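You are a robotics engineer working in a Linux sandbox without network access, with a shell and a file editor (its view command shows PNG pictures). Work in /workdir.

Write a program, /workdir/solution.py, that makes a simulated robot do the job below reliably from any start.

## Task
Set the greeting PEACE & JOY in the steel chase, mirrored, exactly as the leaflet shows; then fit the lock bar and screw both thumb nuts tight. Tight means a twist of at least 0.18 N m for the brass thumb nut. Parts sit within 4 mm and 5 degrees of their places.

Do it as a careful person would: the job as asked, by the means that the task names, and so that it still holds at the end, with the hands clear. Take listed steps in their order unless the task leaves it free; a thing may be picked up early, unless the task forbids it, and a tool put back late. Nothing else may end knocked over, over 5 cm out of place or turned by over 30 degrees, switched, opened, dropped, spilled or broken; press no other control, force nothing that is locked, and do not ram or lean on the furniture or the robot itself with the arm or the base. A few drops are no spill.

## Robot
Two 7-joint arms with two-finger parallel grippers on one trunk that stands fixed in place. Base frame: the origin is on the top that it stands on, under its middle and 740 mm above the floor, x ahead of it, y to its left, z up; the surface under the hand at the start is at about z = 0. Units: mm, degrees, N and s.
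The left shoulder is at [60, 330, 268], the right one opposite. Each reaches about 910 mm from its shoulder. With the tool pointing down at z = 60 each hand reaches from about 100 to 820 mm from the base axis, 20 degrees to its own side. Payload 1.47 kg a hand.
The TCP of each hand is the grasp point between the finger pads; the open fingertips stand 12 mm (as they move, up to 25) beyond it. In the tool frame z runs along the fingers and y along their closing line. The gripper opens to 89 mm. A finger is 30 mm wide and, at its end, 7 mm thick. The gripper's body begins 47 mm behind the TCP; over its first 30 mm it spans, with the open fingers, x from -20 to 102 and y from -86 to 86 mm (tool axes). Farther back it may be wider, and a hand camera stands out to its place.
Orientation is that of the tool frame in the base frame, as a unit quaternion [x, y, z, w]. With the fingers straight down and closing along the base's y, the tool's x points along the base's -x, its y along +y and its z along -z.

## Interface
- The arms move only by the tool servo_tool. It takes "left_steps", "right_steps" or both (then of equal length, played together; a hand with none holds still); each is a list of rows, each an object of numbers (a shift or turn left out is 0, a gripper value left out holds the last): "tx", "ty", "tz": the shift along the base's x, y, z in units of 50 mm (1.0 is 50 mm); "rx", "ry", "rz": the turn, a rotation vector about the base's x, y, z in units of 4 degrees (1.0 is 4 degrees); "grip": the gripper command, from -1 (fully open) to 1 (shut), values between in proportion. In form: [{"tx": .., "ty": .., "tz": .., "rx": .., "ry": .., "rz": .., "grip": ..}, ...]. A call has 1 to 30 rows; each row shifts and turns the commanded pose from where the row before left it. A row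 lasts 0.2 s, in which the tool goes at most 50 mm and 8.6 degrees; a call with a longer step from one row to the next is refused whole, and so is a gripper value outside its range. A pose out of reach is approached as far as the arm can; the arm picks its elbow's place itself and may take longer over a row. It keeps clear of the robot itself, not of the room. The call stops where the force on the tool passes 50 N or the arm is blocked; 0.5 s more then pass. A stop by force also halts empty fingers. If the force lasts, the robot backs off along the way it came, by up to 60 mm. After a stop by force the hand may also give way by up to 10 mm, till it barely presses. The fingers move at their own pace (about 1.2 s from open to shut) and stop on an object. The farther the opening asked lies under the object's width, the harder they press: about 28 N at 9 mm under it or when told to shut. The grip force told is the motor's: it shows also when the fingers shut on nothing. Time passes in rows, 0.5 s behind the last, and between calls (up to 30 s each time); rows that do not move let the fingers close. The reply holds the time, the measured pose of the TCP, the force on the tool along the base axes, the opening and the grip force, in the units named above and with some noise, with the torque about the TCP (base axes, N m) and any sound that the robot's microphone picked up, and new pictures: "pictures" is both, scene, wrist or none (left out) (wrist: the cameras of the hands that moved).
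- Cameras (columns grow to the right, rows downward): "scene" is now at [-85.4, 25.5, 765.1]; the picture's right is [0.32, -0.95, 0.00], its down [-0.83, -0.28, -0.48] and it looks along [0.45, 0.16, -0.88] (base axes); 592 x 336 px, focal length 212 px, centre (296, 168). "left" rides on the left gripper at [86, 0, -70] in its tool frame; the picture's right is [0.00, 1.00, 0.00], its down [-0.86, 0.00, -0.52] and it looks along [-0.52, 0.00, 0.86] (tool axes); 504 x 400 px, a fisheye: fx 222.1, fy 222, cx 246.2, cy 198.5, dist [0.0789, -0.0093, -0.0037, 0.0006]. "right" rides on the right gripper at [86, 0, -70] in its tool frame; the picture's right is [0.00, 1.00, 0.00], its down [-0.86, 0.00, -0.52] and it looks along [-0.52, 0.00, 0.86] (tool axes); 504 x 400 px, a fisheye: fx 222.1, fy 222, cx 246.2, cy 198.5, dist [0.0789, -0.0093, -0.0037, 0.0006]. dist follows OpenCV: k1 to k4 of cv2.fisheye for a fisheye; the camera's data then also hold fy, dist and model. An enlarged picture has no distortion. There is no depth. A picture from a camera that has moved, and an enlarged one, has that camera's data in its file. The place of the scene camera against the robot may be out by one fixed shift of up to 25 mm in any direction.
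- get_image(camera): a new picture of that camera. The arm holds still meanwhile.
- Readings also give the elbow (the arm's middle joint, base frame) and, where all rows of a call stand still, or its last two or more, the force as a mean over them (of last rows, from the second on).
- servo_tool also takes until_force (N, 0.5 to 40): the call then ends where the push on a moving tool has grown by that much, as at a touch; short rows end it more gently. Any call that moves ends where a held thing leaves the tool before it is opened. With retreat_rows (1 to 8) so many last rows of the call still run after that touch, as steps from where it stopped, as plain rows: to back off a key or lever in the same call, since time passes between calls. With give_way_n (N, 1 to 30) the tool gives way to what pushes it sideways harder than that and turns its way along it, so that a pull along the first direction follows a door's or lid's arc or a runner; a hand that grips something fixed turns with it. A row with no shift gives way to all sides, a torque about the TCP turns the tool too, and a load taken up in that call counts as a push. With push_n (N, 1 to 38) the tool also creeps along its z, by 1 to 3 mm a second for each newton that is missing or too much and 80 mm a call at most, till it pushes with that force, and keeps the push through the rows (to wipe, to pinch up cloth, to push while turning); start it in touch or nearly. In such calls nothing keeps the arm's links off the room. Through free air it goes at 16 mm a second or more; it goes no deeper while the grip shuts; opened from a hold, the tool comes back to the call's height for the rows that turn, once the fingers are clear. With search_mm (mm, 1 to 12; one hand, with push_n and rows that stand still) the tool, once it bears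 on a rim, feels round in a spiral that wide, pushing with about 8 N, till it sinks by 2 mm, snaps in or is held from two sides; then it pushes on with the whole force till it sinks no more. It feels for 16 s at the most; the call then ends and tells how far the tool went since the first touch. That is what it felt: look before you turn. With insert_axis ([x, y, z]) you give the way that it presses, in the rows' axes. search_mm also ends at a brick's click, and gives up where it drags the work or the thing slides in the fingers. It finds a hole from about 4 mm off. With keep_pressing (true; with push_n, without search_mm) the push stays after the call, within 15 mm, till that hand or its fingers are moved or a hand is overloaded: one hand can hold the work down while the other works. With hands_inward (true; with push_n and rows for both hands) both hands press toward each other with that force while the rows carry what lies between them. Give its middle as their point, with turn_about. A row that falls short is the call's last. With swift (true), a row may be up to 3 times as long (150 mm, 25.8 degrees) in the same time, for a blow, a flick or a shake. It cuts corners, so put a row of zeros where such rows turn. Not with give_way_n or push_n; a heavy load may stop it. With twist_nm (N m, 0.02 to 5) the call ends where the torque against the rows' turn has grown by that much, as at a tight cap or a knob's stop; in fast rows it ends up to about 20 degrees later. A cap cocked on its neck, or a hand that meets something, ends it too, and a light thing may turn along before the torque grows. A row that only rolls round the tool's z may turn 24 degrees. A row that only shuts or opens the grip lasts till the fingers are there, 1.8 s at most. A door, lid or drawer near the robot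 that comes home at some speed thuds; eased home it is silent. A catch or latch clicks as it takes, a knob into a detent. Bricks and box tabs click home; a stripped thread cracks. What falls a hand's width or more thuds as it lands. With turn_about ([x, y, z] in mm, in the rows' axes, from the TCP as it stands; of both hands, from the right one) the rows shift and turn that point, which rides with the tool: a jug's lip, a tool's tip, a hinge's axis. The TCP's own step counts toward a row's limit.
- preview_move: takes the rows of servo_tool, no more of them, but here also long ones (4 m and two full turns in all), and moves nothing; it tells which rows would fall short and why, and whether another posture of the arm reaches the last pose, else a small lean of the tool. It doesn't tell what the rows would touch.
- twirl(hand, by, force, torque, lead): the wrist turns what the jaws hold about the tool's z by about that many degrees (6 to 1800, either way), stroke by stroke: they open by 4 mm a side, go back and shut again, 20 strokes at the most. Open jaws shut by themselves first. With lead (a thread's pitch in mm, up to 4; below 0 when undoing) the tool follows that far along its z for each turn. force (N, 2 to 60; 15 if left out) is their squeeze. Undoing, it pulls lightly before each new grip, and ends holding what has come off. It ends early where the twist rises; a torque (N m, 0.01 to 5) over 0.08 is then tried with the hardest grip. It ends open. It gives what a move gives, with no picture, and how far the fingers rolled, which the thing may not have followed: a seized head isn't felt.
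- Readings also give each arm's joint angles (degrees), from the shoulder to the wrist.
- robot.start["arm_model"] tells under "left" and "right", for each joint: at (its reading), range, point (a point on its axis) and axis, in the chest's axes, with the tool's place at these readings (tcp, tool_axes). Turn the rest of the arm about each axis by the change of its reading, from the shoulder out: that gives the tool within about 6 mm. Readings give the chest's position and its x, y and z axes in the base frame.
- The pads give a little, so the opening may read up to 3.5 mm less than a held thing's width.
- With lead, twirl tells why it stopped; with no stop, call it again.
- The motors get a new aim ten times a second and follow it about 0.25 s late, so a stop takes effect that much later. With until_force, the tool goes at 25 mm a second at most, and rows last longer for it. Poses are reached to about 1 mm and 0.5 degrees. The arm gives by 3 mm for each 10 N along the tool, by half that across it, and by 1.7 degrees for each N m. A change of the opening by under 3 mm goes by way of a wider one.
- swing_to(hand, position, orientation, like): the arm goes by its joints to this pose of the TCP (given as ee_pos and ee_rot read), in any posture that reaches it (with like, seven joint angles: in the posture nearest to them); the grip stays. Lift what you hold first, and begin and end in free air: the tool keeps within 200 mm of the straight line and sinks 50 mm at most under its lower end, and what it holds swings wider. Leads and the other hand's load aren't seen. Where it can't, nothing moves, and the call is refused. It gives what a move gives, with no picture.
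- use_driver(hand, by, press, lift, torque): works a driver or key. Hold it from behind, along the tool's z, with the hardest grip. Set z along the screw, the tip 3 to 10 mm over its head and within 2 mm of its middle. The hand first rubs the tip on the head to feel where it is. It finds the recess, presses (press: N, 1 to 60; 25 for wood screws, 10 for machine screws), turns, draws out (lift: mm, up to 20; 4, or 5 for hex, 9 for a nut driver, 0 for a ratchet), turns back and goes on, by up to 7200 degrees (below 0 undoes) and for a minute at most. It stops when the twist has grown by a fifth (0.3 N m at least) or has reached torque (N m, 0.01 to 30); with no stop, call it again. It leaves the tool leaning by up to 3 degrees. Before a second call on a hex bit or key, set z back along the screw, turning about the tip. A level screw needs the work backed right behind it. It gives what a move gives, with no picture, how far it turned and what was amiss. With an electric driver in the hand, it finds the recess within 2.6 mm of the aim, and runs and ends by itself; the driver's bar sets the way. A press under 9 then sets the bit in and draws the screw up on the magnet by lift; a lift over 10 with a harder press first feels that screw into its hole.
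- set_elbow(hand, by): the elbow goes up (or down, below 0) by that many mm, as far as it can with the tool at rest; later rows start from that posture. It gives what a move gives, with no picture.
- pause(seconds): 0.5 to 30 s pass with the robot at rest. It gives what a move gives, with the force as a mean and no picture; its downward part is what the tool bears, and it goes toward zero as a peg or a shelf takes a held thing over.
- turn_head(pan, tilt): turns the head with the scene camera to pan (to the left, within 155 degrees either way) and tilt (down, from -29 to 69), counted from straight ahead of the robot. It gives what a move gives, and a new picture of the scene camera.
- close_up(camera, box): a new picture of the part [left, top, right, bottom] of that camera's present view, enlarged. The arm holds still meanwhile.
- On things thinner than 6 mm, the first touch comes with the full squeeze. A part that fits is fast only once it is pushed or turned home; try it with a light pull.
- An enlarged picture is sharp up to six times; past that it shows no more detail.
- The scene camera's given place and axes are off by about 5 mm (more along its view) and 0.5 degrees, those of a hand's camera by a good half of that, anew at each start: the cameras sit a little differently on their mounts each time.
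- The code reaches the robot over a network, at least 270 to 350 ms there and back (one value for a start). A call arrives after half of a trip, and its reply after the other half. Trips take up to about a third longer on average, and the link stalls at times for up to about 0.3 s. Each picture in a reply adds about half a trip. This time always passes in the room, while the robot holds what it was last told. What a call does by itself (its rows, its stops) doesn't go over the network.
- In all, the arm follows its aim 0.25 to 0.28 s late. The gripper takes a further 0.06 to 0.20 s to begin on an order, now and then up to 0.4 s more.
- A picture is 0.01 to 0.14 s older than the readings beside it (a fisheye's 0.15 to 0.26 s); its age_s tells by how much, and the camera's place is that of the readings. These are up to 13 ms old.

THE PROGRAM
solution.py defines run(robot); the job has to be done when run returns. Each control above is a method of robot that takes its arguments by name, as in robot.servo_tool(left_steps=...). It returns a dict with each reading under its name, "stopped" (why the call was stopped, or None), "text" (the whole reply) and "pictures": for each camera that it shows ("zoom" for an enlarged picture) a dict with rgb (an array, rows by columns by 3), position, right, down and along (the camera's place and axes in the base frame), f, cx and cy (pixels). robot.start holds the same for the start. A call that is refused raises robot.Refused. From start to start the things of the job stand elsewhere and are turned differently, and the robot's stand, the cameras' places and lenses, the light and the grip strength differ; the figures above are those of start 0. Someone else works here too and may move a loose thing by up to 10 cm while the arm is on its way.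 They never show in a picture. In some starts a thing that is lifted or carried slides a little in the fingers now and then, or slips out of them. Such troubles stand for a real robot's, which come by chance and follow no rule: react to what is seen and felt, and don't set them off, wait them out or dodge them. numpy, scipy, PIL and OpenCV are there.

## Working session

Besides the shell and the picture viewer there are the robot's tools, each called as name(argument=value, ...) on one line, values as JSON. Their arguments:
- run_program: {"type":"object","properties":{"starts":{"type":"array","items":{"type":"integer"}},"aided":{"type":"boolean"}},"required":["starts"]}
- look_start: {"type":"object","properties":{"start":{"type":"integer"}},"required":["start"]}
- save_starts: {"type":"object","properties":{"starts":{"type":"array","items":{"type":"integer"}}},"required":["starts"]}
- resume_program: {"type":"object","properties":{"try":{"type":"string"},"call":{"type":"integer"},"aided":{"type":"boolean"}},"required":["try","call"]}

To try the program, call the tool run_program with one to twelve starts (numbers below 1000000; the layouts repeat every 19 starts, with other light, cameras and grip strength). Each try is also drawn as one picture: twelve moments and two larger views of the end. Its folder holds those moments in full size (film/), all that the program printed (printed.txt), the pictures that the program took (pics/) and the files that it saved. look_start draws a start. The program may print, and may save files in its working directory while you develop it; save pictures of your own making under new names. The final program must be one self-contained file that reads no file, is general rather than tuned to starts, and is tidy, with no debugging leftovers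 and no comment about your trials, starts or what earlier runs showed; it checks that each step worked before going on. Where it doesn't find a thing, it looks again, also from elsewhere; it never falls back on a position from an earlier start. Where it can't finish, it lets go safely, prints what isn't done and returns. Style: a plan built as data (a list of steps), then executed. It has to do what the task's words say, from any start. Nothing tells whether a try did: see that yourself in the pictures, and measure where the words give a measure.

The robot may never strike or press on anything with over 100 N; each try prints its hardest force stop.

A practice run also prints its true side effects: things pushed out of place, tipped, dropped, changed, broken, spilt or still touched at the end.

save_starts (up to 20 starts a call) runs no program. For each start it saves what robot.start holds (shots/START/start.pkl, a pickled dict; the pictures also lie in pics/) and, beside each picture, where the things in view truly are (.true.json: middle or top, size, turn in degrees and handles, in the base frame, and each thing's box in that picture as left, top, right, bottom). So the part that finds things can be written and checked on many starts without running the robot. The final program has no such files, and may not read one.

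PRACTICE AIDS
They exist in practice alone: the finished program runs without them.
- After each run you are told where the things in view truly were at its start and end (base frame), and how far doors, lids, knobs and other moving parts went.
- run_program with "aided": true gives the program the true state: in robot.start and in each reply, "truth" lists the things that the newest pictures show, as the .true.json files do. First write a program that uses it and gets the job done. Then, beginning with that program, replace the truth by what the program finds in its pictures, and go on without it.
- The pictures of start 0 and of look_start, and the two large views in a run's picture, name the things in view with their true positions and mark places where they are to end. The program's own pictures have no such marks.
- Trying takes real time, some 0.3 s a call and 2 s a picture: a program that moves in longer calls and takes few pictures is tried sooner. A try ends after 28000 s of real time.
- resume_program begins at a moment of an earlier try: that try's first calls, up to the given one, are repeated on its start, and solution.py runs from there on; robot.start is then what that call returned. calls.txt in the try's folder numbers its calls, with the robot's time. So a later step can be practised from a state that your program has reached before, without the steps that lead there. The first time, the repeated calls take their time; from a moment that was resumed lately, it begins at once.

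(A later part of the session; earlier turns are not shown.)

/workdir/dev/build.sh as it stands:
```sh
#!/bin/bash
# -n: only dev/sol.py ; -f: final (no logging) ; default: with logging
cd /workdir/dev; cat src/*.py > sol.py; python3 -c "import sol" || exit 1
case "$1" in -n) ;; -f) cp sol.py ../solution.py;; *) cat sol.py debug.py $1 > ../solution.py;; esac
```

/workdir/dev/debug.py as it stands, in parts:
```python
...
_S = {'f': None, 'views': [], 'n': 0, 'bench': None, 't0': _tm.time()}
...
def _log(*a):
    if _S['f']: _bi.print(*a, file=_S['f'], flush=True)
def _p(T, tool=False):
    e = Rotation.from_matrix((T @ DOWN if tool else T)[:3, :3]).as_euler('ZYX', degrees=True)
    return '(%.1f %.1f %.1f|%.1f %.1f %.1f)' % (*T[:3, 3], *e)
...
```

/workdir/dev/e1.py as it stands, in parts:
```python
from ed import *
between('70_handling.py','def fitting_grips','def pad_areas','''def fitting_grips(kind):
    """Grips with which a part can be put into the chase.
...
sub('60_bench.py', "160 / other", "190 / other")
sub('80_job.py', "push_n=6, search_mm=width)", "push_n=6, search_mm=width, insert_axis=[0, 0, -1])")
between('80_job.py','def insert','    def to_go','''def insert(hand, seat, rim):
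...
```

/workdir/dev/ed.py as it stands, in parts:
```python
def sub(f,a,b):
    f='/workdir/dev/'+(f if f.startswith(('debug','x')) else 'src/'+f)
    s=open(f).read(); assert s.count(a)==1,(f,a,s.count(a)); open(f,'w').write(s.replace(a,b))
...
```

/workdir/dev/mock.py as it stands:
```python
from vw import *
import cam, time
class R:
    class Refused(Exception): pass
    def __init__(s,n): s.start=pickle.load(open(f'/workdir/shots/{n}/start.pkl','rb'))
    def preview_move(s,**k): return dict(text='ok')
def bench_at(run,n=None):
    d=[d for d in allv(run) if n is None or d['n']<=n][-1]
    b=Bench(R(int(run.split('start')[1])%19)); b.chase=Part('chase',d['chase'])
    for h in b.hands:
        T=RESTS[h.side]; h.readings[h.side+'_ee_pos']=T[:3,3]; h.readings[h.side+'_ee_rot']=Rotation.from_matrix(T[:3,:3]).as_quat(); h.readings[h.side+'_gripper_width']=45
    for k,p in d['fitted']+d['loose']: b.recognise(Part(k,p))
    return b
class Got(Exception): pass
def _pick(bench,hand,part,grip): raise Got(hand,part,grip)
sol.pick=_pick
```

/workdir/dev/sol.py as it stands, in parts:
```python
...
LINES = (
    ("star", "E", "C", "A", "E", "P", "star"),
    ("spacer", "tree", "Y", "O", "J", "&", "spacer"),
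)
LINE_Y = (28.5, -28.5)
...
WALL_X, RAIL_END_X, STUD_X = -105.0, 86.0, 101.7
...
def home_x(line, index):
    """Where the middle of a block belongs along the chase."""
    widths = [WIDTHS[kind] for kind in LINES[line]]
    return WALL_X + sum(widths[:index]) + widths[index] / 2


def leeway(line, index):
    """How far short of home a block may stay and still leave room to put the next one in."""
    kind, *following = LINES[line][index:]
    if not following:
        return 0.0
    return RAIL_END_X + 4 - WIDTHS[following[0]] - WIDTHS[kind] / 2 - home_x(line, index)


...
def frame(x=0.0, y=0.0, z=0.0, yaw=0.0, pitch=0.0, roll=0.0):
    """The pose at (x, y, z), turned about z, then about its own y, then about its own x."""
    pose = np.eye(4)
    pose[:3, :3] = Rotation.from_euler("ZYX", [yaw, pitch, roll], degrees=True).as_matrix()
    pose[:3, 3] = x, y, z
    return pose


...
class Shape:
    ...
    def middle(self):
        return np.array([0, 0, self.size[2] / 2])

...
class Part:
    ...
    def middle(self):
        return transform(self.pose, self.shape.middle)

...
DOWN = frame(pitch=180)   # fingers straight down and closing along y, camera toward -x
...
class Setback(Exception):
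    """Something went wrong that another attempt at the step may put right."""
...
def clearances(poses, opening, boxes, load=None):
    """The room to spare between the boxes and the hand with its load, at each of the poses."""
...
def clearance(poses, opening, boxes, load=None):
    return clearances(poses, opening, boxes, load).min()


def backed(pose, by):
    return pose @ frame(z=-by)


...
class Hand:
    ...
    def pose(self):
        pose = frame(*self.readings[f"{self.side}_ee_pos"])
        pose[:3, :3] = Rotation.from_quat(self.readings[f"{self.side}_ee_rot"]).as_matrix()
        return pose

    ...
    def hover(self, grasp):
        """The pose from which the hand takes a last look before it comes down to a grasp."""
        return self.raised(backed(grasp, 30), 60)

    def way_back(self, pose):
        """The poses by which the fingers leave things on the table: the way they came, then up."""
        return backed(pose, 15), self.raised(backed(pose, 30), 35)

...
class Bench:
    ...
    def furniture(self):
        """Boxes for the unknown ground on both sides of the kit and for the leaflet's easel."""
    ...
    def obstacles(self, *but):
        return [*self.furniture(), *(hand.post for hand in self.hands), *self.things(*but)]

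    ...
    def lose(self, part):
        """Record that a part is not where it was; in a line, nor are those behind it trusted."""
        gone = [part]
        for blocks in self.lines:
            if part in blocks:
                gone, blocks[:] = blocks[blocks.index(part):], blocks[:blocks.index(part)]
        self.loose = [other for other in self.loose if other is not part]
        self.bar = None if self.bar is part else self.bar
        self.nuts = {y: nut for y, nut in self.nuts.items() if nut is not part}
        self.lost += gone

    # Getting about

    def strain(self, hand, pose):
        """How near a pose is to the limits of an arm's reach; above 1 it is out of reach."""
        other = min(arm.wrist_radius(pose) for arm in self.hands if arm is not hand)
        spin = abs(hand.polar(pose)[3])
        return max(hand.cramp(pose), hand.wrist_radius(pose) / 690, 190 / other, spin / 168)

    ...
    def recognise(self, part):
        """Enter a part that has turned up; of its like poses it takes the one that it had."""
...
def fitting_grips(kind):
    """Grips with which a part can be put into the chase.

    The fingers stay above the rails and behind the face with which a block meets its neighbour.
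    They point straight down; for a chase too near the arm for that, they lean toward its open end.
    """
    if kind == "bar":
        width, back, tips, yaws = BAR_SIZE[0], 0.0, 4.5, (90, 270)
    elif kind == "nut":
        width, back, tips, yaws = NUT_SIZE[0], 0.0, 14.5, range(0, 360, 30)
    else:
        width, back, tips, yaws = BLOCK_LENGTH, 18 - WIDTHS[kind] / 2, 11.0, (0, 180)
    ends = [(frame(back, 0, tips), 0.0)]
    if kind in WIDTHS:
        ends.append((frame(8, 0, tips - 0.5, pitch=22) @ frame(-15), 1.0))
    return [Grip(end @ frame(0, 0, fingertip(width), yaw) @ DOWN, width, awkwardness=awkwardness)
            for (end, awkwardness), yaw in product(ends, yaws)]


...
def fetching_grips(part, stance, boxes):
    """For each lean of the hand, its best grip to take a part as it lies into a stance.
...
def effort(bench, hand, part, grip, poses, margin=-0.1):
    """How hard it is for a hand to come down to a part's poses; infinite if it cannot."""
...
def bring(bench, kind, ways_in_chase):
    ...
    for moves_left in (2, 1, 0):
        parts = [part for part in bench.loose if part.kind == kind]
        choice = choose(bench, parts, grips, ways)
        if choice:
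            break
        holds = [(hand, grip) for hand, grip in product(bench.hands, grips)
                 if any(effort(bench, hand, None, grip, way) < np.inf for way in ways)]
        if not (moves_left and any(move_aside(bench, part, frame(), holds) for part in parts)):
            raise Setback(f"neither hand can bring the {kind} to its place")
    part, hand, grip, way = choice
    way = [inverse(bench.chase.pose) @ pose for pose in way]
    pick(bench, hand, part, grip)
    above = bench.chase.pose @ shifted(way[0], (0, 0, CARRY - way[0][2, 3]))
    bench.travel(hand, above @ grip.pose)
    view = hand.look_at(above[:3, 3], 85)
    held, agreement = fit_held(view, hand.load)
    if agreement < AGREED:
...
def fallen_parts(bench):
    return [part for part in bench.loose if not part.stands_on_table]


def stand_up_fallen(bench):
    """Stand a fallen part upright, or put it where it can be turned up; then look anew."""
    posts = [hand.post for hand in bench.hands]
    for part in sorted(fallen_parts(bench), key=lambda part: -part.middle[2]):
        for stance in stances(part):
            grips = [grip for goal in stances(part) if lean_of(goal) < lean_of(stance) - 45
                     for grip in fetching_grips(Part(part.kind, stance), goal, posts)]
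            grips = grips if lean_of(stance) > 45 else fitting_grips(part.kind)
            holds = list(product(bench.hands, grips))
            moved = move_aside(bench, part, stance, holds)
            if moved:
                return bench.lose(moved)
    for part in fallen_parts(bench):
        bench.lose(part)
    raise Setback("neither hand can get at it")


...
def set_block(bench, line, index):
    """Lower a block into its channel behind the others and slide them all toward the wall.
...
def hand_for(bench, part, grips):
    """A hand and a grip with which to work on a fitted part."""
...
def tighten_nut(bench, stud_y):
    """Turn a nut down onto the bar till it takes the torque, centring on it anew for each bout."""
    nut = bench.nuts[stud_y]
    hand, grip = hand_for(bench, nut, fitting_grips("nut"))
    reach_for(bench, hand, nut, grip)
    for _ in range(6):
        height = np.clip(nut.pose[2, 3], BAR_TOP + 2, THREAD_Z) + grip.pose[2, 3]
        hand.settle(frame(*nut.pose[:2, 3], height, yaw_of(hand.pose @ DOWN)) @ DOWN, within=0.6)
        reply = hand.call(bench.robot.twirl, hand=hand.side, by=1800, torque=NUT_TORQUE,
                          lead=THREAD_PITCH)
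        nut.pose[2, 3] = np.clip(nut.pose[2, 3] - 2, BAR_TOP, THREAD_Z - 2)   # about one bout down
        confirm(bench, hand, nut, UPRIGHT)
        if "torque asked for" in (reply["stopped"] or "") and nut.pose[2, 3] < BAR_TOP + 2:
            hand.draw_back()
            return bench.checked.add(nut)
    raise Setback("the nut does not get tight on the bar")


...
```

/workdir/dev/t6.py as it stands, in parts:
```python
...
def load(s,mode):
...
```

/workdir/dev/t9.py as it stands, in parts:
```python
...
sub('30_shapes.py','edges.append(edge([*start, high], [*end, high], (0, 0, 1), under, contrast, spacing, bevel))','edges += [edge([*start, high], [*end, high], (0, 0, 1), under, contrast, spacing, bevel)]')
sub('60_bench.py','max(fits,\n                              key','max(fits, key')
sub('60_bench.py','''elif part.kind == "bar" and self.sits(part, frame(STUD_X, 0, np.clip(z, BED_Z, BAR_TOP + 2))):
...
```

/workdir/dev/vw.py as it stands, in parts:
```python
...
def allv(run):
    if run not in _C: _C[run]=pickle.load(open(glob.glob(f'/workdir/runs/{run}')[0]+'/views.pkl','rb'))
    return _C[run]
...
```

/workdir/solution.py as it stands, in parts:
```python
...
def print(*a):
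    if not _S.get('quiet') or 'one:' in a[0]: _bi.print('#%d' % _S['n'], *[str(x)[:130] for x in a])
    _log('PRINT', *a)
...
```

```bash
cd /workdir/dev && cp final_v3.py ../solution.py && cat > t14.py <<'EOF'
from mock import *
import sol
for run,n,at in (('020_start19',386,(129,400,-98)),('020_start36',349,(129,400,-98))):
    b=bench_at(run,n); left=b.hands[1]
    part=[p for p in b.loose if p.kind=='Y'][0]; part.pose=frame(at[0],at[1],0,at[2]); print(at,b.span,[(p.kind,p.middle[:2].round().tolist()) for p in b.loose])
    for g in fetching_grips(part,frame(),b.obstacles(part)):
        T=part.pose@g.pose
        for h in b.hands:
            if b.strain(h,T)<(1.15 if h is left else 1.02):
                e=Rotation.from_matrix((T@DOWN)[:3,:3]).as_euler('ZYX',degrees=True)
                ap=[T, backed(T, 26), *h.way_back(T), h.hover(T)]
                print(' ',h.side,T[:3,3].round(1),e.round(),'w',g.width,g.play,'s%.2f e%.2f a%.2f'%(b.strain(h,T),effort(b,h,part,g,[part.pose],g.margin),g.awkwardness),'fence',clearances(ap,g.opening,b.furniture()).round(),'post',clearances(ap,g.opening,[left.post]).round(1))
    try: set_block(b,1,2)
    except Got as e: print('got')
    except Setback as e: print(e)
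EOF
python3 t14.py; cat walls.py | head -30
```

```text
(129, 400, -98) (-130.0, 625.0) [('bar', [424.0, 318.0]), ('nut', [435.0, 166.0]), ('nut', [395.0, 90.0]), ('O', [173.0, 24.0]), ('J', [267.0, 461.0]), ('Y', [129.0, 400.0]), ('&', [283.0, 41.0]), ('spacer', [363.0, 398.0])]
  left [153.6 396.5  29. ] [-8. 60.  0.] w 29.0 5.0 s0.81 e1.07 a8.15 fence [161. 164. 162. 164. 164.] post [ 1.4 14.   8.4 11.8 11.8]
  left [132.4 424.2  28.7] [82. 60. -0.] w 36.0 9.0 s0.90 einf a5.78 fence [ -86. -109.  -99. -112. -112.] post [ 4.7 21.4 14.3 18.7 18.7]
  left [132.1 422.   32.4] [-98. -30.   0.] w 36.0 9.0 s0.88 einf a3.62 fence [  5.  -8.  -3. -11. -11.] post [ 8.4 13.5 11.7  9.3  9.3]
got
(129, 400, -98) (-130.0, np.float64(648.7786384425702)) [('bar', [417.0, 316.0]), ('nut', [434.0, 202.0]), ('nut', [408.0, 138.0]), ('O', [132.0, 206.0]), ('Y', [129.0, 400.0]), ('J', [297.0, 519.0]), ('&', [287.0, 70.0]), ('spacer', [387.0, 453.0])]
  left [153.6 396.5  29. ] [-8. 60.  0.] w 29.0 5.0 s0.81 e1.07 a8.15 fence [184. 187. 186. 187. 187.] post [ 1.4 14.   8.4 11.8 11.8]
  left [132.4 424.2  28.7] [82. 60. -0.] w 36.0 9.0 s0.90 einf a5.78 fence [-63. -85. -76. -88. -88.] post [ 4.7 21.4 14.3 18.7 18.7]
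  left [132.1 422.   32.4] [-98. -30.   0.] w 36.0 9.0 s0.88 e0.88 a3.62 fence [28. 15. 21. 13. 13.] post [ 8.4 13.5 11.7  9.3  9.3]
got
from cam import *
ims=[]
for s in range(20):
    d=pickle.load(open(f'/workdir/shots/{s}/start.pkl','rb'))
    c=d['pictures']['left']
    print(s,c['f'],c['fy'],c['cx'],c['cy'],c['dist'],d['pictures']['right']['f'],d['pictures']['scene']['f'])
    o=ortho(c,-50,800,-100,1000,2.8,0)[:,:,::-1].copy()
    for y in (600,700,800,900): cv2.line(o,(int((1000-y)/2.8),140),(int((1000-y)/2.8),160),(0,0,255))
    for x in (500,600): cv2.line(o,(300,int((800-x)/2.8)),(320,int((800-x)/2.8)),(0,0,255))
    o=np.clip(o*(120/np.median(o[100:200,100:300])),0,255).astype(np.uint8)
    cv2.putText(o,str(s),(10,30),0,1,(0,255,0)); ims.append(o)
cv2.imwrite('/workdir/dev/a.png',np.vstack([np.hstack(ims[i*5:i*5+5]) for i in range(4)]))
```

```bash
cd /workdir/dev && python3 - <<'EOF'
from ed import sub
sub('60_bench.py','''        self.lost += gone

''','''        self.lost += gone

    def reconsider(self, parts):
        """Have parts looked for anew, and let the grasps that failed be tried again."""
        self.failed_grasps.clear()
        for part in parts:
            self.lose(part)

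''')
sub('70_handling.py','''            raise Setback(f"neither hand can bring''','''            bench.reconsider(parts)
            raise Setback(f"neither hand can bring''')
sub('80_job.py','''    for part in fallen_parts(bench):
        bench.lose(part)
    raise''','''    bench.reconsider(fallen_parts(bench))
    raise''')
sub('70_handling.py','''NUT_SIZE[0], 0.0, 14.5, range''','''NUT_SIZE[0], 0.0, 10.5, range''')
sub('80_job.py','''    """Turn a nut down onto the bar till it takes the torque, centring on it anew for each bout."""
    nut = bench.nuts[stud_y]
    hand, grip = hand_for(bench, nut, fitting_grips("nut"))
''','''    """Turn a nut down onto the bar till it takes the torque, centring on it anew for each bout.

    It is held higher up than for carrying, so that the fingers stay above the type as it sinks.
    """
    nut = bench.nuts[stud_y]
    grips = [replace(grip, pose=backed(grip.pose, 4)) for grip in fitting_grips("nut")]
    hand, grip = hand_for(bench, nut, grips)
''')
EOF
./build.sh -n
cat > t15.py <<'EOF'
from mock import *
import sol,glob,os
best={}
for f in sorted(glob.glob('/workdir/runs/0*_start*/views.pkl')):
    r=f.split('/')[-2]
    if int(r[:3])<11: continue
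    try: V=allv(r)
    except Exception: continue
    d=[d for d in V if d.get('loose') and len(d['loose'])==17]
    if d: best[int(r.split('start')[1])%19]=(r,d[0]['n'],d[0])
print(sorted(best))
pickle.dump({k:{a:v[2][a] for a in('chase','loose')} for k,v in best.items()},open('lay.pkl','wb'))
for L,(run,n,_) in sorted(best.items()):
    b=bench_at(run,n); out=[]
    for part in b.loose:
        sure=lambda gs:[(h,g) for g in gs for h in b.hands if b.strain(h,part.pose@g.pose)<0.96 and effort(b,h,part,g,[part.pose],g.margin)<9 and clearance([part.pose@g.pose],45,[x.post for x in b.hands])>6]
        a=sure(fitting_grips(part.kind))
        if not a: out.append('%s(%.0f,%.0f):%d'%(part.kind,*part.middle[:2],len(sure(fetching_grips(part,frame(),b.obstacles(part))))))
    b.loose=[]
    for line in (0,1):
        for index,kind in enumerate(LINES[line]):
            home,spare=home_x(line,index),leeway(line,index)
            ways=[[b.chase.pose@frame(home+x,LINE_Y[line],8.5) for x in (stop+3.5,stop)] for stop in np.linspace(0,spare,int(np.ceil(spare/15))+1)]
            s=sorted(min(max(b.strain(h,p@g.pose) for p in w) for w in ways) for h in b.hands for g in fitting_grips(kind))
            if s[2]>0.96: out.append('slot%d.%d %s'%(line,index,np.round(s[:3],2).tolist()))
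    s=sorted(b.strain(h,b.chase.pose@frame(STUD_X,0,24)@g.pose) for h in b.hands for g in fitting_grips('bar'))
    if s[1]>.96: out.append('bar %s'%np.round(s,2).tolist())
    print(L,*out,flush=True)
EOF
time python3 t15.py
```

```text
[0, 1, 2, 3, 4, 5, 6, 7, 8, 9, 10, 11, 12, 13, 14, 15, 16, 17, 18]
0 Y(146,384):2 E(202,441):4
1 J(174,514):12 E(159,448):7
2
3 Y(211,456):8 E(198,396):7
4 Y(177,393):4 E(76,219):3
5 Y(104,454):3 E(162,376):2
6 Y(134,400):1 E(222,473):15
7 E(201,452):10
8 Y(124,493):8
9 Y(103,489):6 E(183,462):10
10 Y(143,486):8
11 P(182,393):7 E(183,444):9
12 J(195,473):10 slot1.0 [0.84, 0.84, 1.02] slot1.1 [0.84, 0.84, 1.03] slot1.2 [0.85, 0.85, 1.04] slot1.3 [0.83, 0.83, 1.02] slot1.4 [0.85, 0.85, 1.03] slot1.5 [0.85, 0.85, 1.04]
13 Y(108,425):2 E(236,451):14
14 Y(218,449):9 E(196,394):7
15 E(139,408):1
16 Y(116,499):8 slot1.4 [0.8, 0.81, 0.97] slot1.5 [0.79, 0.81, 1.0]
17 O(132,206):11 Y(130,400):1 E(149,463):6
18
real	0m41.296s
user	0m38.978s
sys	0m0.841s
```

```bash
cd /workdir/dev && python3 - <<'EOF'
open('x9.py','w').write('''
class _Got(Exception): pass
def _run(robot):
    global pick
    _S['cap']=6000; _S['secs']=5000
    robot.start = dict(_pk.load(open('/workdir/shots/0/start.pkl','rb')), **{k:v for k,v in robot.start.items() if k!='pictures'})
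    lay=_pk.load(open('/workdir/dev/lay.pkl','rb'))
    def fake(*a): raise _Got()
    pick=fake; rng=np.random.default_rng(2); out=[]
    for L,kind,xy,slot in ((0,'Y',(146,384),(1,2)),(0,'E',(202,441),(0,4)),(4,'E',(76,219),(0,4)),(4,'Y',(177,393),(1,2)),(5,'E',(162,376),(0,4)),(5,'Y',(104,454),(1,2)),(6,'Y',(134,400),(1,2)),(13,'Y',(108,425),(1,2)),(15,'E',(139,408),(0,4)),(17,'Y',(130,400),(1,2)),(12,'J',(195,473),(1,4)),(12,'&',(280,50),(1,5)),(12,'tree',(350,0),(1,1)),(16,'&',(280,50),(1,5))):
        ok=0; n0=_S['n']
        for k in range(14):
            bench=Bench(robot); _S['bench']=bench
            bench.chase=Part('chase',lay[L]['chase']@frame(*rng.uniform(-1.5,1.5,2)))
            for kk,p in lay[L]['loose']: bench.recognise(Part(kk,p@frame(*rng.uniform(-1.5,1.5,2),0,rng.uniform(-1.5,1.5))))
            part=min((p for p in bench.loose if p.kind==kind),key=lambda p:np.linalg.norm(p.middle[:2]-xy))
            before=(LINES[0]+LINES[1])[:slot[0]*7+slot[1]]; after=(LINES[0]+LINES[1])[slot[0]*7+slot[1]+1:]
            bench.loose=[p for p in bench.loose if p is part or p.kind in (*after,'bar','nut')]
            _log('CASE',L,kind,_p(part.pose))
            try: set_block(bench,*slot)
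            except _Got: ok+=1
            except Setback: _log('NOPLAN')
        out.append('%d%s:%d(%d)'%(L,kind,ok,_S['n']-n0))
    _bi.print(*out)
''')
EOF
./build.sh x9.py
```

```text
(no output)
```

resume_program(try="030_start114", call=342, aided=true)

```text
start 114: the program ran to its end; ended at 822 s after 392 calls; force stops 0; side effects: none; picture: runs/034_start114/film.png
truly, at the start (base frame, mm): steel type chase middle [274.0, 219.0, 16.0], turned -103.0 degrees; red star type middle [145.0, -51.0, 12.0], turned -89.0 degrees; letter e type middle [201.0, 441.0, 12.0], turned -64.0 degrees; letter c type middle [443.0, 72.0, 12.0], turned -87.0 degrees; letter a type middle [345.0, 487.0, 12.0], turned -87.0 degrees; letter e type middle [266.0, -79.0, 12.0], turned -91.0 degrees; letter p type middle [279.0, 410.0, 12.0], turned -136.0 degrees; red star type middle [539.0, 364.0, 12.0], turned -92.0 degrees; grey spacer middle [364.0, 399.0, 10.0], turned -91.0 degrees; green tree type middle [358.0, -60.0, 12.0], turned -52.0 degrees; letter y type middle [145.0, 384.0, 12.0], turned -84.0 degrees; letter o type middle [172.0, 24.0, 12.0], turned -65.0 degrees; letter j type middle [267.0, 462.0, 12.0], turned -82.0 degrees; ampersand type middle [282.0, 41.0, 12.0], turned -96.0 degrees; grey spacer middle [339.0, 19.0, 10.0], turned -76.0 degrees; alloy lock bar middle [423.0, 318.0, 6.0], turned 7.0 degrees
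truly, at the end (base frame, mm): steel type chase middle [274.0, 219.0, 16.0], turned -103.0 degrees; red star type middle [286.0, 144.0, 20.0], turned -103.0 degrees; letter e type middle [297.0, 195.0, 20.0], turned -102.0 degrees; letter c type middle [310.0, 251.0, 20.0], turned -102.0 degrees; letter a type middle [303.0, 222.0, 20.0], turned -102.0 degrees; letter e type middle [315.0, 275.0, 20.0], turned -103.0 degrees; letter p type middle [292.0, 172.0, 20.0], turned -102.0 degrees; red star type middle [321.0, 301.0, 20.0], turned -103.0 degrees; grey spacer middle [364.0, 399.0, 10.0], turned -91.0 degrees; green tree type middle [260.0, 290.0, 20.0], turned -102.0 degrees; letter y type middle [145.0, 384.0, 12.0], turned -84.0 degrees; letter o type middle [172.0, 24.0, 12.0], turned -65.0 degrees; letter j type middle [267.0, 462.0, 12.0], turned -82.0 degrees; ampersand type middle [282.0, 41.0, 12.0], turned -96.0 degrees; grey spacer middle [266.0, 316.0, 18.0], turned -103.0 degrees; alloy lock bar middle [423.0, 318.0, 6.0], turned 7.0 degrees
0Y:14(28) 0E:14(28) 4E:14(28) 4Y:14(28) 5E:14(28) 5Y:14(28) 6Y:14(28) 13Y:14(28) 15E:14(28) 17Y:14(28) 12J:14(28) 12&:14(28) 12tree:14(28) 16&:14(28)
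```

```bash
cd /workdir/dev && ./build.sh
```

```text
(no output)
```

run_program(starts=[114,112,100,101,108,110,103,104], aided=true)

```text
start 114: the program ran to its end; ended at 1220 s after 680 calls; force stops 0; side effects: none; picture: runs/035_start114/film.png
truly, at the start (base frame, mm): steel type chase middle [274.0, 219.0, 16.0], turned -103.0 degrees; red star type middle [145.0, -51.0, 12.0], turned -89.0 degrees; letter e type middle [201.0, 441.0, 12.0], turned -64.0 degrees; letter c type middle [443.0, 72.0, 12.0], turned -87.0 degrees; letter a type middle [345.0, 487.0, 12.0], turned -87.0 degrees; letter e type middle [266.0, -79.0, 12.0], turned -91.0 degrees; letter p type middle [279.0, 410.0, 12.0], turned -136.0 degrees; red star type middle [539.0, 364.0, 12.0], turned -92.0 degrees; grey spacer middle [364.0, 399.0, 10.0], turned -91.0 degrees; green tree type middle [358.0, -60.0, 12.0], turned -52.0 degrees; letter y type middle [145.0, 384.0, 12.0], turned -84.0 degrees; letter o type middle [172.0, 24.0, 12.0], turned -65.0 degrees; letter j type middle [267.0, 462.0, 12.0], turned -82.0 degrees; ampersand type middle [282.0, 41.0, 12.0], turned -96.0 degrees; grey spacer middle [339.0, 19.0, 10.0], turned -76.0 degrees; alloy lock bar middle [423.0, 318.0, 6.0], turned 7.0 degrees
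truly, at the end (base frame, mm): steel type chase middle [273.0, 219.0, 16.0], turned -103.0 degrees; red star type middle [285.0, 145.0, 20.0], turned -103.0 degrees; letter e type middle [297.0, 195.0, 20.0], turned -103.0 degrees; letter c type middle [310.0, 251.0, 20.0], turned -103.0 degrees; letter a type middle [303.0, 222.0, 20.0], turned -103.0 degrees; letter e type middle [315.0, 275.0, 20.0], turned -103.0 degrees; letter p type middle [291.0, 172.0, 20.0], turned -103.0 degrees; red star type middle [321.0, 301.0, 20.0], turned -103.0 degrees; grey spacer middle [230.0, 155.0, 18.0], turned -103.0 degrees; green tree type middle [260.0, 291.0, 20.0], turned -103.0 degrees; letter y type middle [254.0, 264.0, 20.0], turned -103.0 degrees; letter o type middle [248.0, 235.0, 20.0], turned -103.0 degrees; letter j type middle [242.0, 211.0, 20.0], turned -103.0 degrees; ampersand type middle [236.0, 185.0, 20.0], turned -103.0 degrees; grey spacer middle [266.0, 316.0, 18.0], turned -103.0 degrees; alloy lock bar middle [251.0, 121.0, 14.0], turned -103.0 degrees
#680 Done: the greeting is set and locked.

start 112: the program ran to its end; ended at 1299 s after 715 calls; force stops 0; side effects: none; picture: runs/035_start112/film.png
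truly, at the start (base frame, mm): steel type chase middle [288.0, 255.0, 16.0], turned -83.0 degrees; red star type middle [139.0, 4.0, 12.0], turned -113.0 degrees; letter e type middle [148.0, 463.0, 12.0], turned -106.0 degrees; letter c type middle [462.0, 73.0, 12.0], turned -83.0 degrees; letter a type middle [361.0, 541.0, 12.0], turned -89.0 degrees; letter e type middle [324.0, -28.0, 12.0], turned -102.0 degrees; letter p type middle [271.0, 446.0, 12.0], turned -109.0 degrees; red star type middle [422.0, 563.0, 12.0], turned -56.0 degrees; grey spacer middle [388.0, 454.0, 10.0], turned -114.0 degrees; green tree type middle [386.0, -21.0, 12.0], turned -56.0 degrees; letter y type middle [129.0, 400.0, 12.0], turned -98.0 degrees; letter o type middle [131.0, 206.0, 12.0], turned -134.0 degrees; letter j type middle [297.0, 519.0, 12.0], turned -90.0 degrees; ampersand type middle [287.0, 71.0, 12.0], turned -94.0 degrees; grey spacer middle [350.0, 92.0, 10.0], turned -81.0 degrees; alloy lock bar middle [417.0, 317.0, 6.0], turned -15.0 degrees
truly, at the end (base frame, mm): steel type chase middle [288.0, 254.0, 16.0], turned -83.0 degrees; red star type middle [306.0, 347.0, 20.0], turned -83.0 degrees; letter e type middle [318.0, 239.0, 20.0], turned -83.0 degrees; letter c type middle [312.0, 296.0, 20.0], turned -83.0 degrees; letter a type middle [315.0, 267.0, 20.0], turned -83.0 degrees; letter e type middle [309.0, 321.0, 20.0], turned -83.0 degrees; letter p type middle [321.0, 215.0, 20.0], turned -83.0 degrees; red star type middle [324.0, 188.0, 20.0], turned -83.0 degrees; grey spacer middle [268.0, 179.0, 18.0], turned -83.0 degrees; green tree type middle [252.0, 317.0, 20.0], turned -83.0 degrees; letter y type middle [255.0, 290.0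, 20.0], turned -83.0 degrees; letter o type middle [259.0, 261.0, 20.0], turned -83.0 degrees; letter j type middle [261.0, 236.0, 20.0], turned -83.0 degrees; ampersand type middle [265.0, 209.0, 20.0], turned -83.0 degrees; grey spacer middle [249.0, 343.0, 18.0], turned -83.0 degrees; alloy lock bar middle [299.0, 153.0, 14.0], turned -83.0 degrees
#715 Done: the greeting is set and locked.

start 100: the program ran to its end; ended at 1192 s after 682 calls; force stops 0; side effects: none; picture: runs/035_start100/film.png
truly, at the start (base frame, mm): steel type chase middle [304.0, 307.0, 16.0], turned -85.0 degrees; red star type middle [195.0, 67.0, 12.0], turned -135.0 degrees; letter e type middle [161.0, 376.0, 12.0], turned -118.0 degrees; letter c type middle [407.0, 117.0, 12.0], turned -96.0 degrees; letter a type middle [347.0, 547.0, 12.0], turned -79.0 degrees; letter e type middle [262.0, 22.0, 12.0], turned -66.0 degrees; letter p type middle [278.0, 499.0, 12.0], turned -115.0 degrees; red star type middle [310.0, 646.0, 12.0], turned -69.0 degrees; grey spacer middle [343.0, 483.0, 10.0], turned -104.0 degrees; green tree type middle [385.0, 62.0, 12.0], turned -68.0 degrees; letter y type middle [104.0, 454.0, 12.0], turned -121.0 degrees; letter o type middle [82.0, 197.0, 12.0], turned -101.0 degrees; letter j type middle [268.0, 583.0, 12.0], turned -62.0 degrees; ampersand type middle [284.0, 127.0, 12.0], turned -83.0 degrees; grey spacer middle [351.0, 119.0, 10.0], turned -78.0 degrees; alloy lock bar middle [416.0, 448.0, 6.0], turned -7.0 degrees
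truly, at the end (base frame, mm): steel type chase middle [303.0, 307.0, 16.0], turned -85.0 degrees; red star type middle [337.0, 240.0, 20.0], turned -85.0 degrees; letter e type middle [333.0, 291.0, 20.0], turned -85.0 degrees; letter c type middle [328.0, 348.0, 20.0], turned -85.0 degrees; letter a type middle [331.0, 318.0, 20.0], turned -85.0 degrees; letter e type middle [326.0, 373.0, 20.0], turned -85.0 degrees; letter p type middle [334.0, 267.0, 20.0], turned -85.0 degrees; red star type middle [324.0, 399.0, 20.0], turned -85.0 degrees; grey spacer middle [281.0, 232.0, 18.0], turned -85.0 degrees; green tree type middle [269.0, 371.0, 20.0], turned -85.0 degrees; letter y type middle [272.0, 344.0, 20.0], turned -85.0 degrees; letter o type middle [273.0, 314.0, 20.0], turned -85.0 degrees; letter j type middle [276.0, 289.0, 20.0], turned -85.0 degrees; ampersand type middle [278.0, 262.0, 20.0], turned -85.0 degrees; grey spacer middle [266.0, 396.0, 18.0], turned -85.0 degrees; alloy lock bar middle [311.0, 205.0, 14.0], turned -85.0 degrees
#452 set & as block 6 of line 2: the & is not where it should be
#682 Done: the greeting is set and locked.

start 101: the program ran to its end; ended at 1223 s after 693 calls; force stops 0; side effects: none; picture: runs/035_start101/film.png
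truly, at the start (base frame, mm): steel type chase middle [294.0, 261.0, 16.0], turned -92.0 degrees; red star type middle [227.0, -9.0, 12.0], turned -77.0 degrees; letter e type middle [222.0, 473.0, 12.0], turned -104.0 degrees; letter c type middle [448.0, 90.0, 12.0], turned -103.0 degrees; letter a type middle [330.0, 565.0, 12.0], turned -51.0 degrees; letter e type middle [168.0, -2.0, 12.0], turned -114.0 degrees; letter p type middle [292.0, 439.0, 12.0], turned -120.0 degrees; red star type middle [353.0, 492.0, 12.0], turned -124.0 degrees; grey spacer middle [418.0, 446.0, 10.0], turned -61.0 degrees; green tree type middle [388.0, -21.0, 12.0], turned -71.0 degrees; letter y type middle [133.0, 400.0, 12.0], turned -132.0 degrees; letter o type middle [115.0, 138.0, 12.0], turned -67.0 degrees; letter j type middle [212.0, 526.0, 12.0], turned -91.0 degrees; ampersand type middle [270.0, 96.0, 12.0], turned -92.0 degrees; grey spacer middle [361.0, 81.0, 10.0], turned -86.0 degrees; alloy lock bar middle [398.0, 336.0, 6.0], turned 3.0 degrees
truly, at the end (base frame, mm): steel type chase middle [294.0, 261.0, 16.0], turned -92.0 degrees; red star type middle [325.0, 350.0, 20.0], turned -92.0 degrees; letter e type middle [322.0, 241.0, 20.0], turned -92.0 degrees; letter c type middle [324.0, 299.0, 20.0], turned -92.0 degrees; letter a type middle [322.0, 269.0, 20.0], turned -92.0 degrees; letter e type middle [324.0, 324.0, 20.0], turned -92.0 degrees; letter p type middle [321.0, 218.0, 20.0], turned -92.0 degrees; red star type middle [320.0, 190.0, 20.0], turned -92.0 degrees; grey spacer middle [268.0, 354.0, 18.0], turned -92.0 degrees; green tree type middle [268.0, 328.0, 20.0], turned -92.0 degrees; letter y type middle [266.0, 301.0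, 20.0], turned -92.0 degrees; letter o type middle [266.0, 271.0, 20.0], turned -92.0 degrees; letter j type middle [266.0, 246.0, 20.0], turned -92.0 degrees; ampersand type middle [265.0, 220.0, 20.0], turned -92.0 degrees; grey spacer middle [264.0, 190.0, 18.0], turned -92.0 degrees; alloy lock bar middle [292.0, 160.0, 14.0], turned -92.0 degrees
#97 set E as block 2 of line 1: the E is not where it should be
#693 Done: the greeting is set and locked.

start 108: the program ran to its end; ended at 1256 s after 678 calls; force stops 0; side effects: none; picture: runs/035_start108/film.png
truly, at the start (base frame, mm): steel type chase middle [236.0, 255.0, 16.0], turned -83.0 degrees; red star type middle [152.0, 6.0, 12.0], turned -107.0 degrees; letter e type middle [235.0, 452.0, 12.0], turned -82.0 degrees; letter c type middle [436.0, 60.0, 12.0], turned -116.0 degrees; letter a type middle [361.0, 521.0, 12.0], turned -82.0 degrees; letter e type middle [292.0, -6.0, 12.0], turned -94.0 degrees; letter p type middle [325.0, 431.0, 12.0], turned -79.0 degrees; red star type middle [474.0, 536.0, 12.0], turned -52.0 degrees; grey spacer middle [417.0, 439.0, 10.0], turned -78.0 degrees; green tree type middle [349.0, -26.0, 12.0], turned -93.0 degrees; letter y type middle [107.0, 425.0, 12.0], turned -53.0 degrees; letter o type middle [89.0, 156.0, 12.0], turned -103.0 degrees; letter j type middle [259.0, 498.0, 12.0], turned -119.0 degrees; ampersand type middle [328.0, 76.0, 12.0], turned -82.0 degrees; grey spacer middle [409.0, 159.0, 10.0], turned -62.0 degrees; alloy lock bar middle [398.0, 337.0, 6.0], turned 12.0 degrees
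truly, at the end (base frame, mm): steel type chase middle [235.0, 255.0, 16.0], turned -83.0 degrees; red star type middle [253.0, 348.0, 20.0], turned -83.0 degrees; letter e type middle [266.0, 240.0, 20.0], turned -83.0 degrees; letter c type middle [259.0, 297.0, 20.0], turned -83.0 degrees; letter a type middle [262.0, 268.0, 20.0], turned -83.0 degrees; letter e type middle [255.0, 322.0, 20.0], turned -83.0 degrees; letter p type middle [269.0, 217.0, 20.0], turned -83.0 degrees; red star type middle [273.0, 189.0, 20.0], turned -83.0 degrees; grey spacer middle [217.0, 180.0, 18.0], turned -83.0 degrees; green tree type middle [199.0, 318.0, 20.0], turned -83.0 degrees; letter y type middle [202.0, 291.0, 20.0], turned -83.0 degrees; letter o type middle [206.0, 261.0, 20.0], turned -83.0 degrees; letter j type middle [209.0, 237.0, 20.0], turned -83.0 degrees; ampersand type middle [213.0, 210.0, 20.0], turned -83.0 degrees; grey spacer middle [196.0, 343.0, 18.0], turned -83.0 degrees; alloy lock bar middle [248.0, 154.0, 14.0], turned -83.0 degrees
#678 Done: the greeting is set and locked.

start 110: the program ran to its end; ended at 1279 s after 731 calls; force stops 0; side effects: none; picture: runs/035_start110/film.png
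truly, at the start (base frame, mm): steel type chase middle [266.0, 264.0, 16.0], turned -90.0 degrees; red star type middle [204.0, 1.0, 12.0], turned -83.0 degrees; letter e type middle [138.0, 409.0, 12.0], turned -116.0 degrees; letter c type middle [430.0, 66.0, 12.0], turned -108.0 degrees; letter a type middle [346.0, 538.0, 12.0], turned -90.0 degrees; letter e type middle [225.0, 106.0, 12.0], turned -97.0 degrees; letter p type middle [274.0, 432.0, 12.0], turned -75.0 degrees; red star type middle [416.0, 567.0, 12.0], turned -72.0 degrees; grey spacer middle [346.0, 424.0, 10.0], turned -56.0 degrees; green tree type middle [385.0, 13.0, 12.0], turned -66.0 degrees; letter y type middle [170.0, 520.0, 12.0], turned -88.0 degrees; letter o type middle [145.0, 113.0, 12.0], turned -81.0 degrees; letter j type middle [248.0, 500.0, 12.0], turned -64.0 degrees; ampersand type middle [324.0, 71.0, 12.0], turned -104.0 degrees; grey spacer middle [452.0, 155.0, 10.0], turned -52.0 degrees; alloy lock bar middle [406.0, 363.0, 6.0], turned -2.0 degrees
truly, at the end (base frame, mm): steel type chase middle [266.0, 264.0, 16.0], turned -90.0 degrees; red star type middle [294.0, 353.0, 20.0], turned -90.0 degrees; letter e type middle [294.0, 245.0, 20.0], turned -90.0 degrees; letter c type middle [294.0, 302.0, 20.0], turned -90.0 degrees; letter a type middle [295.0, 273.0, 20.0], turned -90.0 degrees; letter e type middle [295.0, 327.0, 20.0], turned -90.0 degrees; letter p type middle [294.0, 221.0, 20.0], turned -90.0 degrees; red star type middle [294.0, 194.0, 20.0], turned -90.0 degrees; grey spacer middle [237.0, 191.0, 18.0], turned -90.0 degrees; green tree type middle [238.0, 330.0, 20.0], turned -90.0 degrees; letter y type middle [237.0, 303.0,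 20.0], turned -90.0 degrees; letter o type middle [237.0, 273.0, 20.0], turned -90.0 degrees; letter j type middle [238.0, 249.0, 20.0], turned -90.0 degrees; ampersand type middle [237.0, 222.0, 20.0], turned -90.0 degrees; grey spacer middle [238.0, 356.0, 18.0], turned -90.0 degrees; alloy lock bar middle [266.0, 162.0, 14.0], turned -90.0 degrees
#602 put the lower thumb nut on its stud: the nut slipped out of the fingers
#731 Done: the greeting is set and locked.

start 103: the program ran to its end; ended at 1333 s after 752 calls; force stops 0; side effects: none; picture: runs/035_start103/film.png
truly, at the start (base frame, mm): steel type chase middle [266.0, 273.0, 16.0], turned -92.0 degrees; red star type middle [194.0, -15.0, 12.0], turned -110.0 degrees; letter e type middle [225.0, 479.0, 12.0], turned -59.0 degrees; letter c type middle [410.0, 79.0, 12.0], turned -104.0 degrees; letter a type middle [352.0, 520.0, 12.0], turned -47.0 degrees; letter e type middle [294.0, -24.0, 12.0], turned -126.0 degrees; letter p type middle [288.0, 462.0, 12.0], turned -75.0 degrees; red star type middle [437.0, 533.0, 12.0], turned -86.0 degrees; grey spacer middle [375.0, 457.0, 10.0], turned -64.0 degrees; green tree type middle [444.0, 7.0, 12.0], turned -105.0 degrees; letter y type middle [124.0, 493.0, 12.0], turned -86.0 degrees; letter o type middle [148.0, 92.0, 12.0], turned -119.0 degrees; letter j type middle [204.0, 536.0, 12.0], turned -98.0 degrees; ampersand type middle [277.0, 97.0, 12.0], turned -97.0 degrees; grey spacer middle [337.0, 89.0, 10.0], turned -93.0 degrees; alloy lock bar middle [410.0, 353.0, 6.0], turned -14.0 degrees
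truly, at the end (base frame, mm): steel type chase middle [265.0, 273.0, 16.0], turned -92.0 degrees; red star type middle [297.0, 362.0, 20.0], turned -92.0 degrees; letter e type middle [293.0, 254.0, 20.0], turned -92.0 degrees; letter c type middle [296.0, 311.0, 20.0], turned -92.0 degrees; letter a type middle [294.0, 281.0, 20.0], turned -92.0 degrees; letter e type middle [296.0, 336.0, 20.0], turned -92.0 degrees; letter p type middle [292.0, 230.0, 20.0], turned -92.0 degrees; red star type middle [291.0, 202.0, 20.0], turned -93.0 degrees; grey spacer middle [235.0, 202.0, 18.0], turned -92.0 degrees; green tree type middle [240.0, 341.0, 20.0], turned -92.0 degrees; letter y type middle [239.0, 314.0, 20.0], turned -92.0 degrees; letter o type middle [237.0, 284.0, 20.0], turned -92.0 degrees; letter j type middle [236.0, 259.0, 20.0], turned -92.0 degrees; ampersand type middle [236.0, 232.0, 20.0], turned -92.0 degrees; grey spacer middle [241.0, 367.0, 18.0], turned -92.0 degrees; alloy lock bar middle [261.0, 172.0, 14.0], turned -91.0 degrees
#129 set C as block 3 of line 1: the C is not where it should be
#557 put the lock bar on the studs: the bar slipped out of the fingers
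#752 Done: the greeting is set and locked.

start 104: the program ran to its end; ended at 1252 s after 696 calls; force stops 0; side effects: none; picture: runs/035_start104/film.png
truly, at the start (base frame, mm): steel type chase middle [231.0, 274.0, 16.0], turned -67.0 degrees; red star type middle [168.0, 6.0, 12.0], turned -124.0 degrees; letter e type middle [183.0, 462.0, 12.0], turned -120.0 degrees; letter c type middle [441.0, 75.0, 12.0], turned -100.0 degrees; letter a type middle [283.0, 567.0, 12.0], turned -85.0 degrees; letter e type middle [296.0, -6.0, 12.0], turned -62.0 degrees; letter p type middle [283.0, 450.0, 12.0], turned -96.0 degrees; red star type middle [463.0, 543.0, 12.0], turned -62.0 degrees; grey spacer middle [361.0, 459.0, 10.0], turned -72.0 degrees; green tree type middle [425.0, -2.0, 12.0], turned -56.0 degrees; letter y type middle [103.0, 490.0, 12.0], turned -132.0 degrees; letter o type middle [144.0, 91.0, 12.0], turned -85.0 degrees; letter j type middle [379.0, 539.0, 12.0], turned -85.0 degrees; ampersand type middle [279.0, 70.0, 12.0], turned -84.0 degrees; grey spacer middle [353.0, 95.0, 10.0], turned -80.0 degrees; alloy lock bar middle [384.0, 347.0, 6.0], turned 4.0 degrees
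truly, at the end (base frame, mm): steel type chase middle [231.0, 273.0, 16.0], turned -67.0 degrees; red star type middle [221.0, 367.0, 20.0], turned -67.0 degrees; letter e type middle [264.0, 267.0, 20.0], turned -67.0 degrees; letter c type middle [241.0, 320.0, 20.0], turned -67.0 degrees; letter a type middle [253.0, 293.0, 20.0], turned -67.0 degrees; letter e type middle [232.0, 343.0, 20.0], turned -67.0 degrees; letter p type middle [273.0, 245.0, 20.0], turned -67.0 degrees; red star type middle [284.0, 220.0, 20.0], turned -67.0 degrees; grey spacer middle [232.0, 196.0, 18.0], turned -67.0 degrees; green tree type middle [179.0, 324.0, 20.0], turned -67.0 degrees; letter y type middle [189.0, 299.0, 20.0], turned -67.0 degrees; letter o type middle [201.0, 271.0, 20.0], turned -67.0 degrees; letter j type middle [210.0, 248.0, 20.0], turned -67.0 degrees; ampersand type middle [220.0, 224.0, 20.0], turned -67.0 degrees; grey spacer middle [169.0, 347.0, 18.0], turned -67.0 degrees; alloy lock bar middle [271.0, 180.0, 14.0], turned -67.0 degrees
#696 Done: the greeting is set and locked.
```

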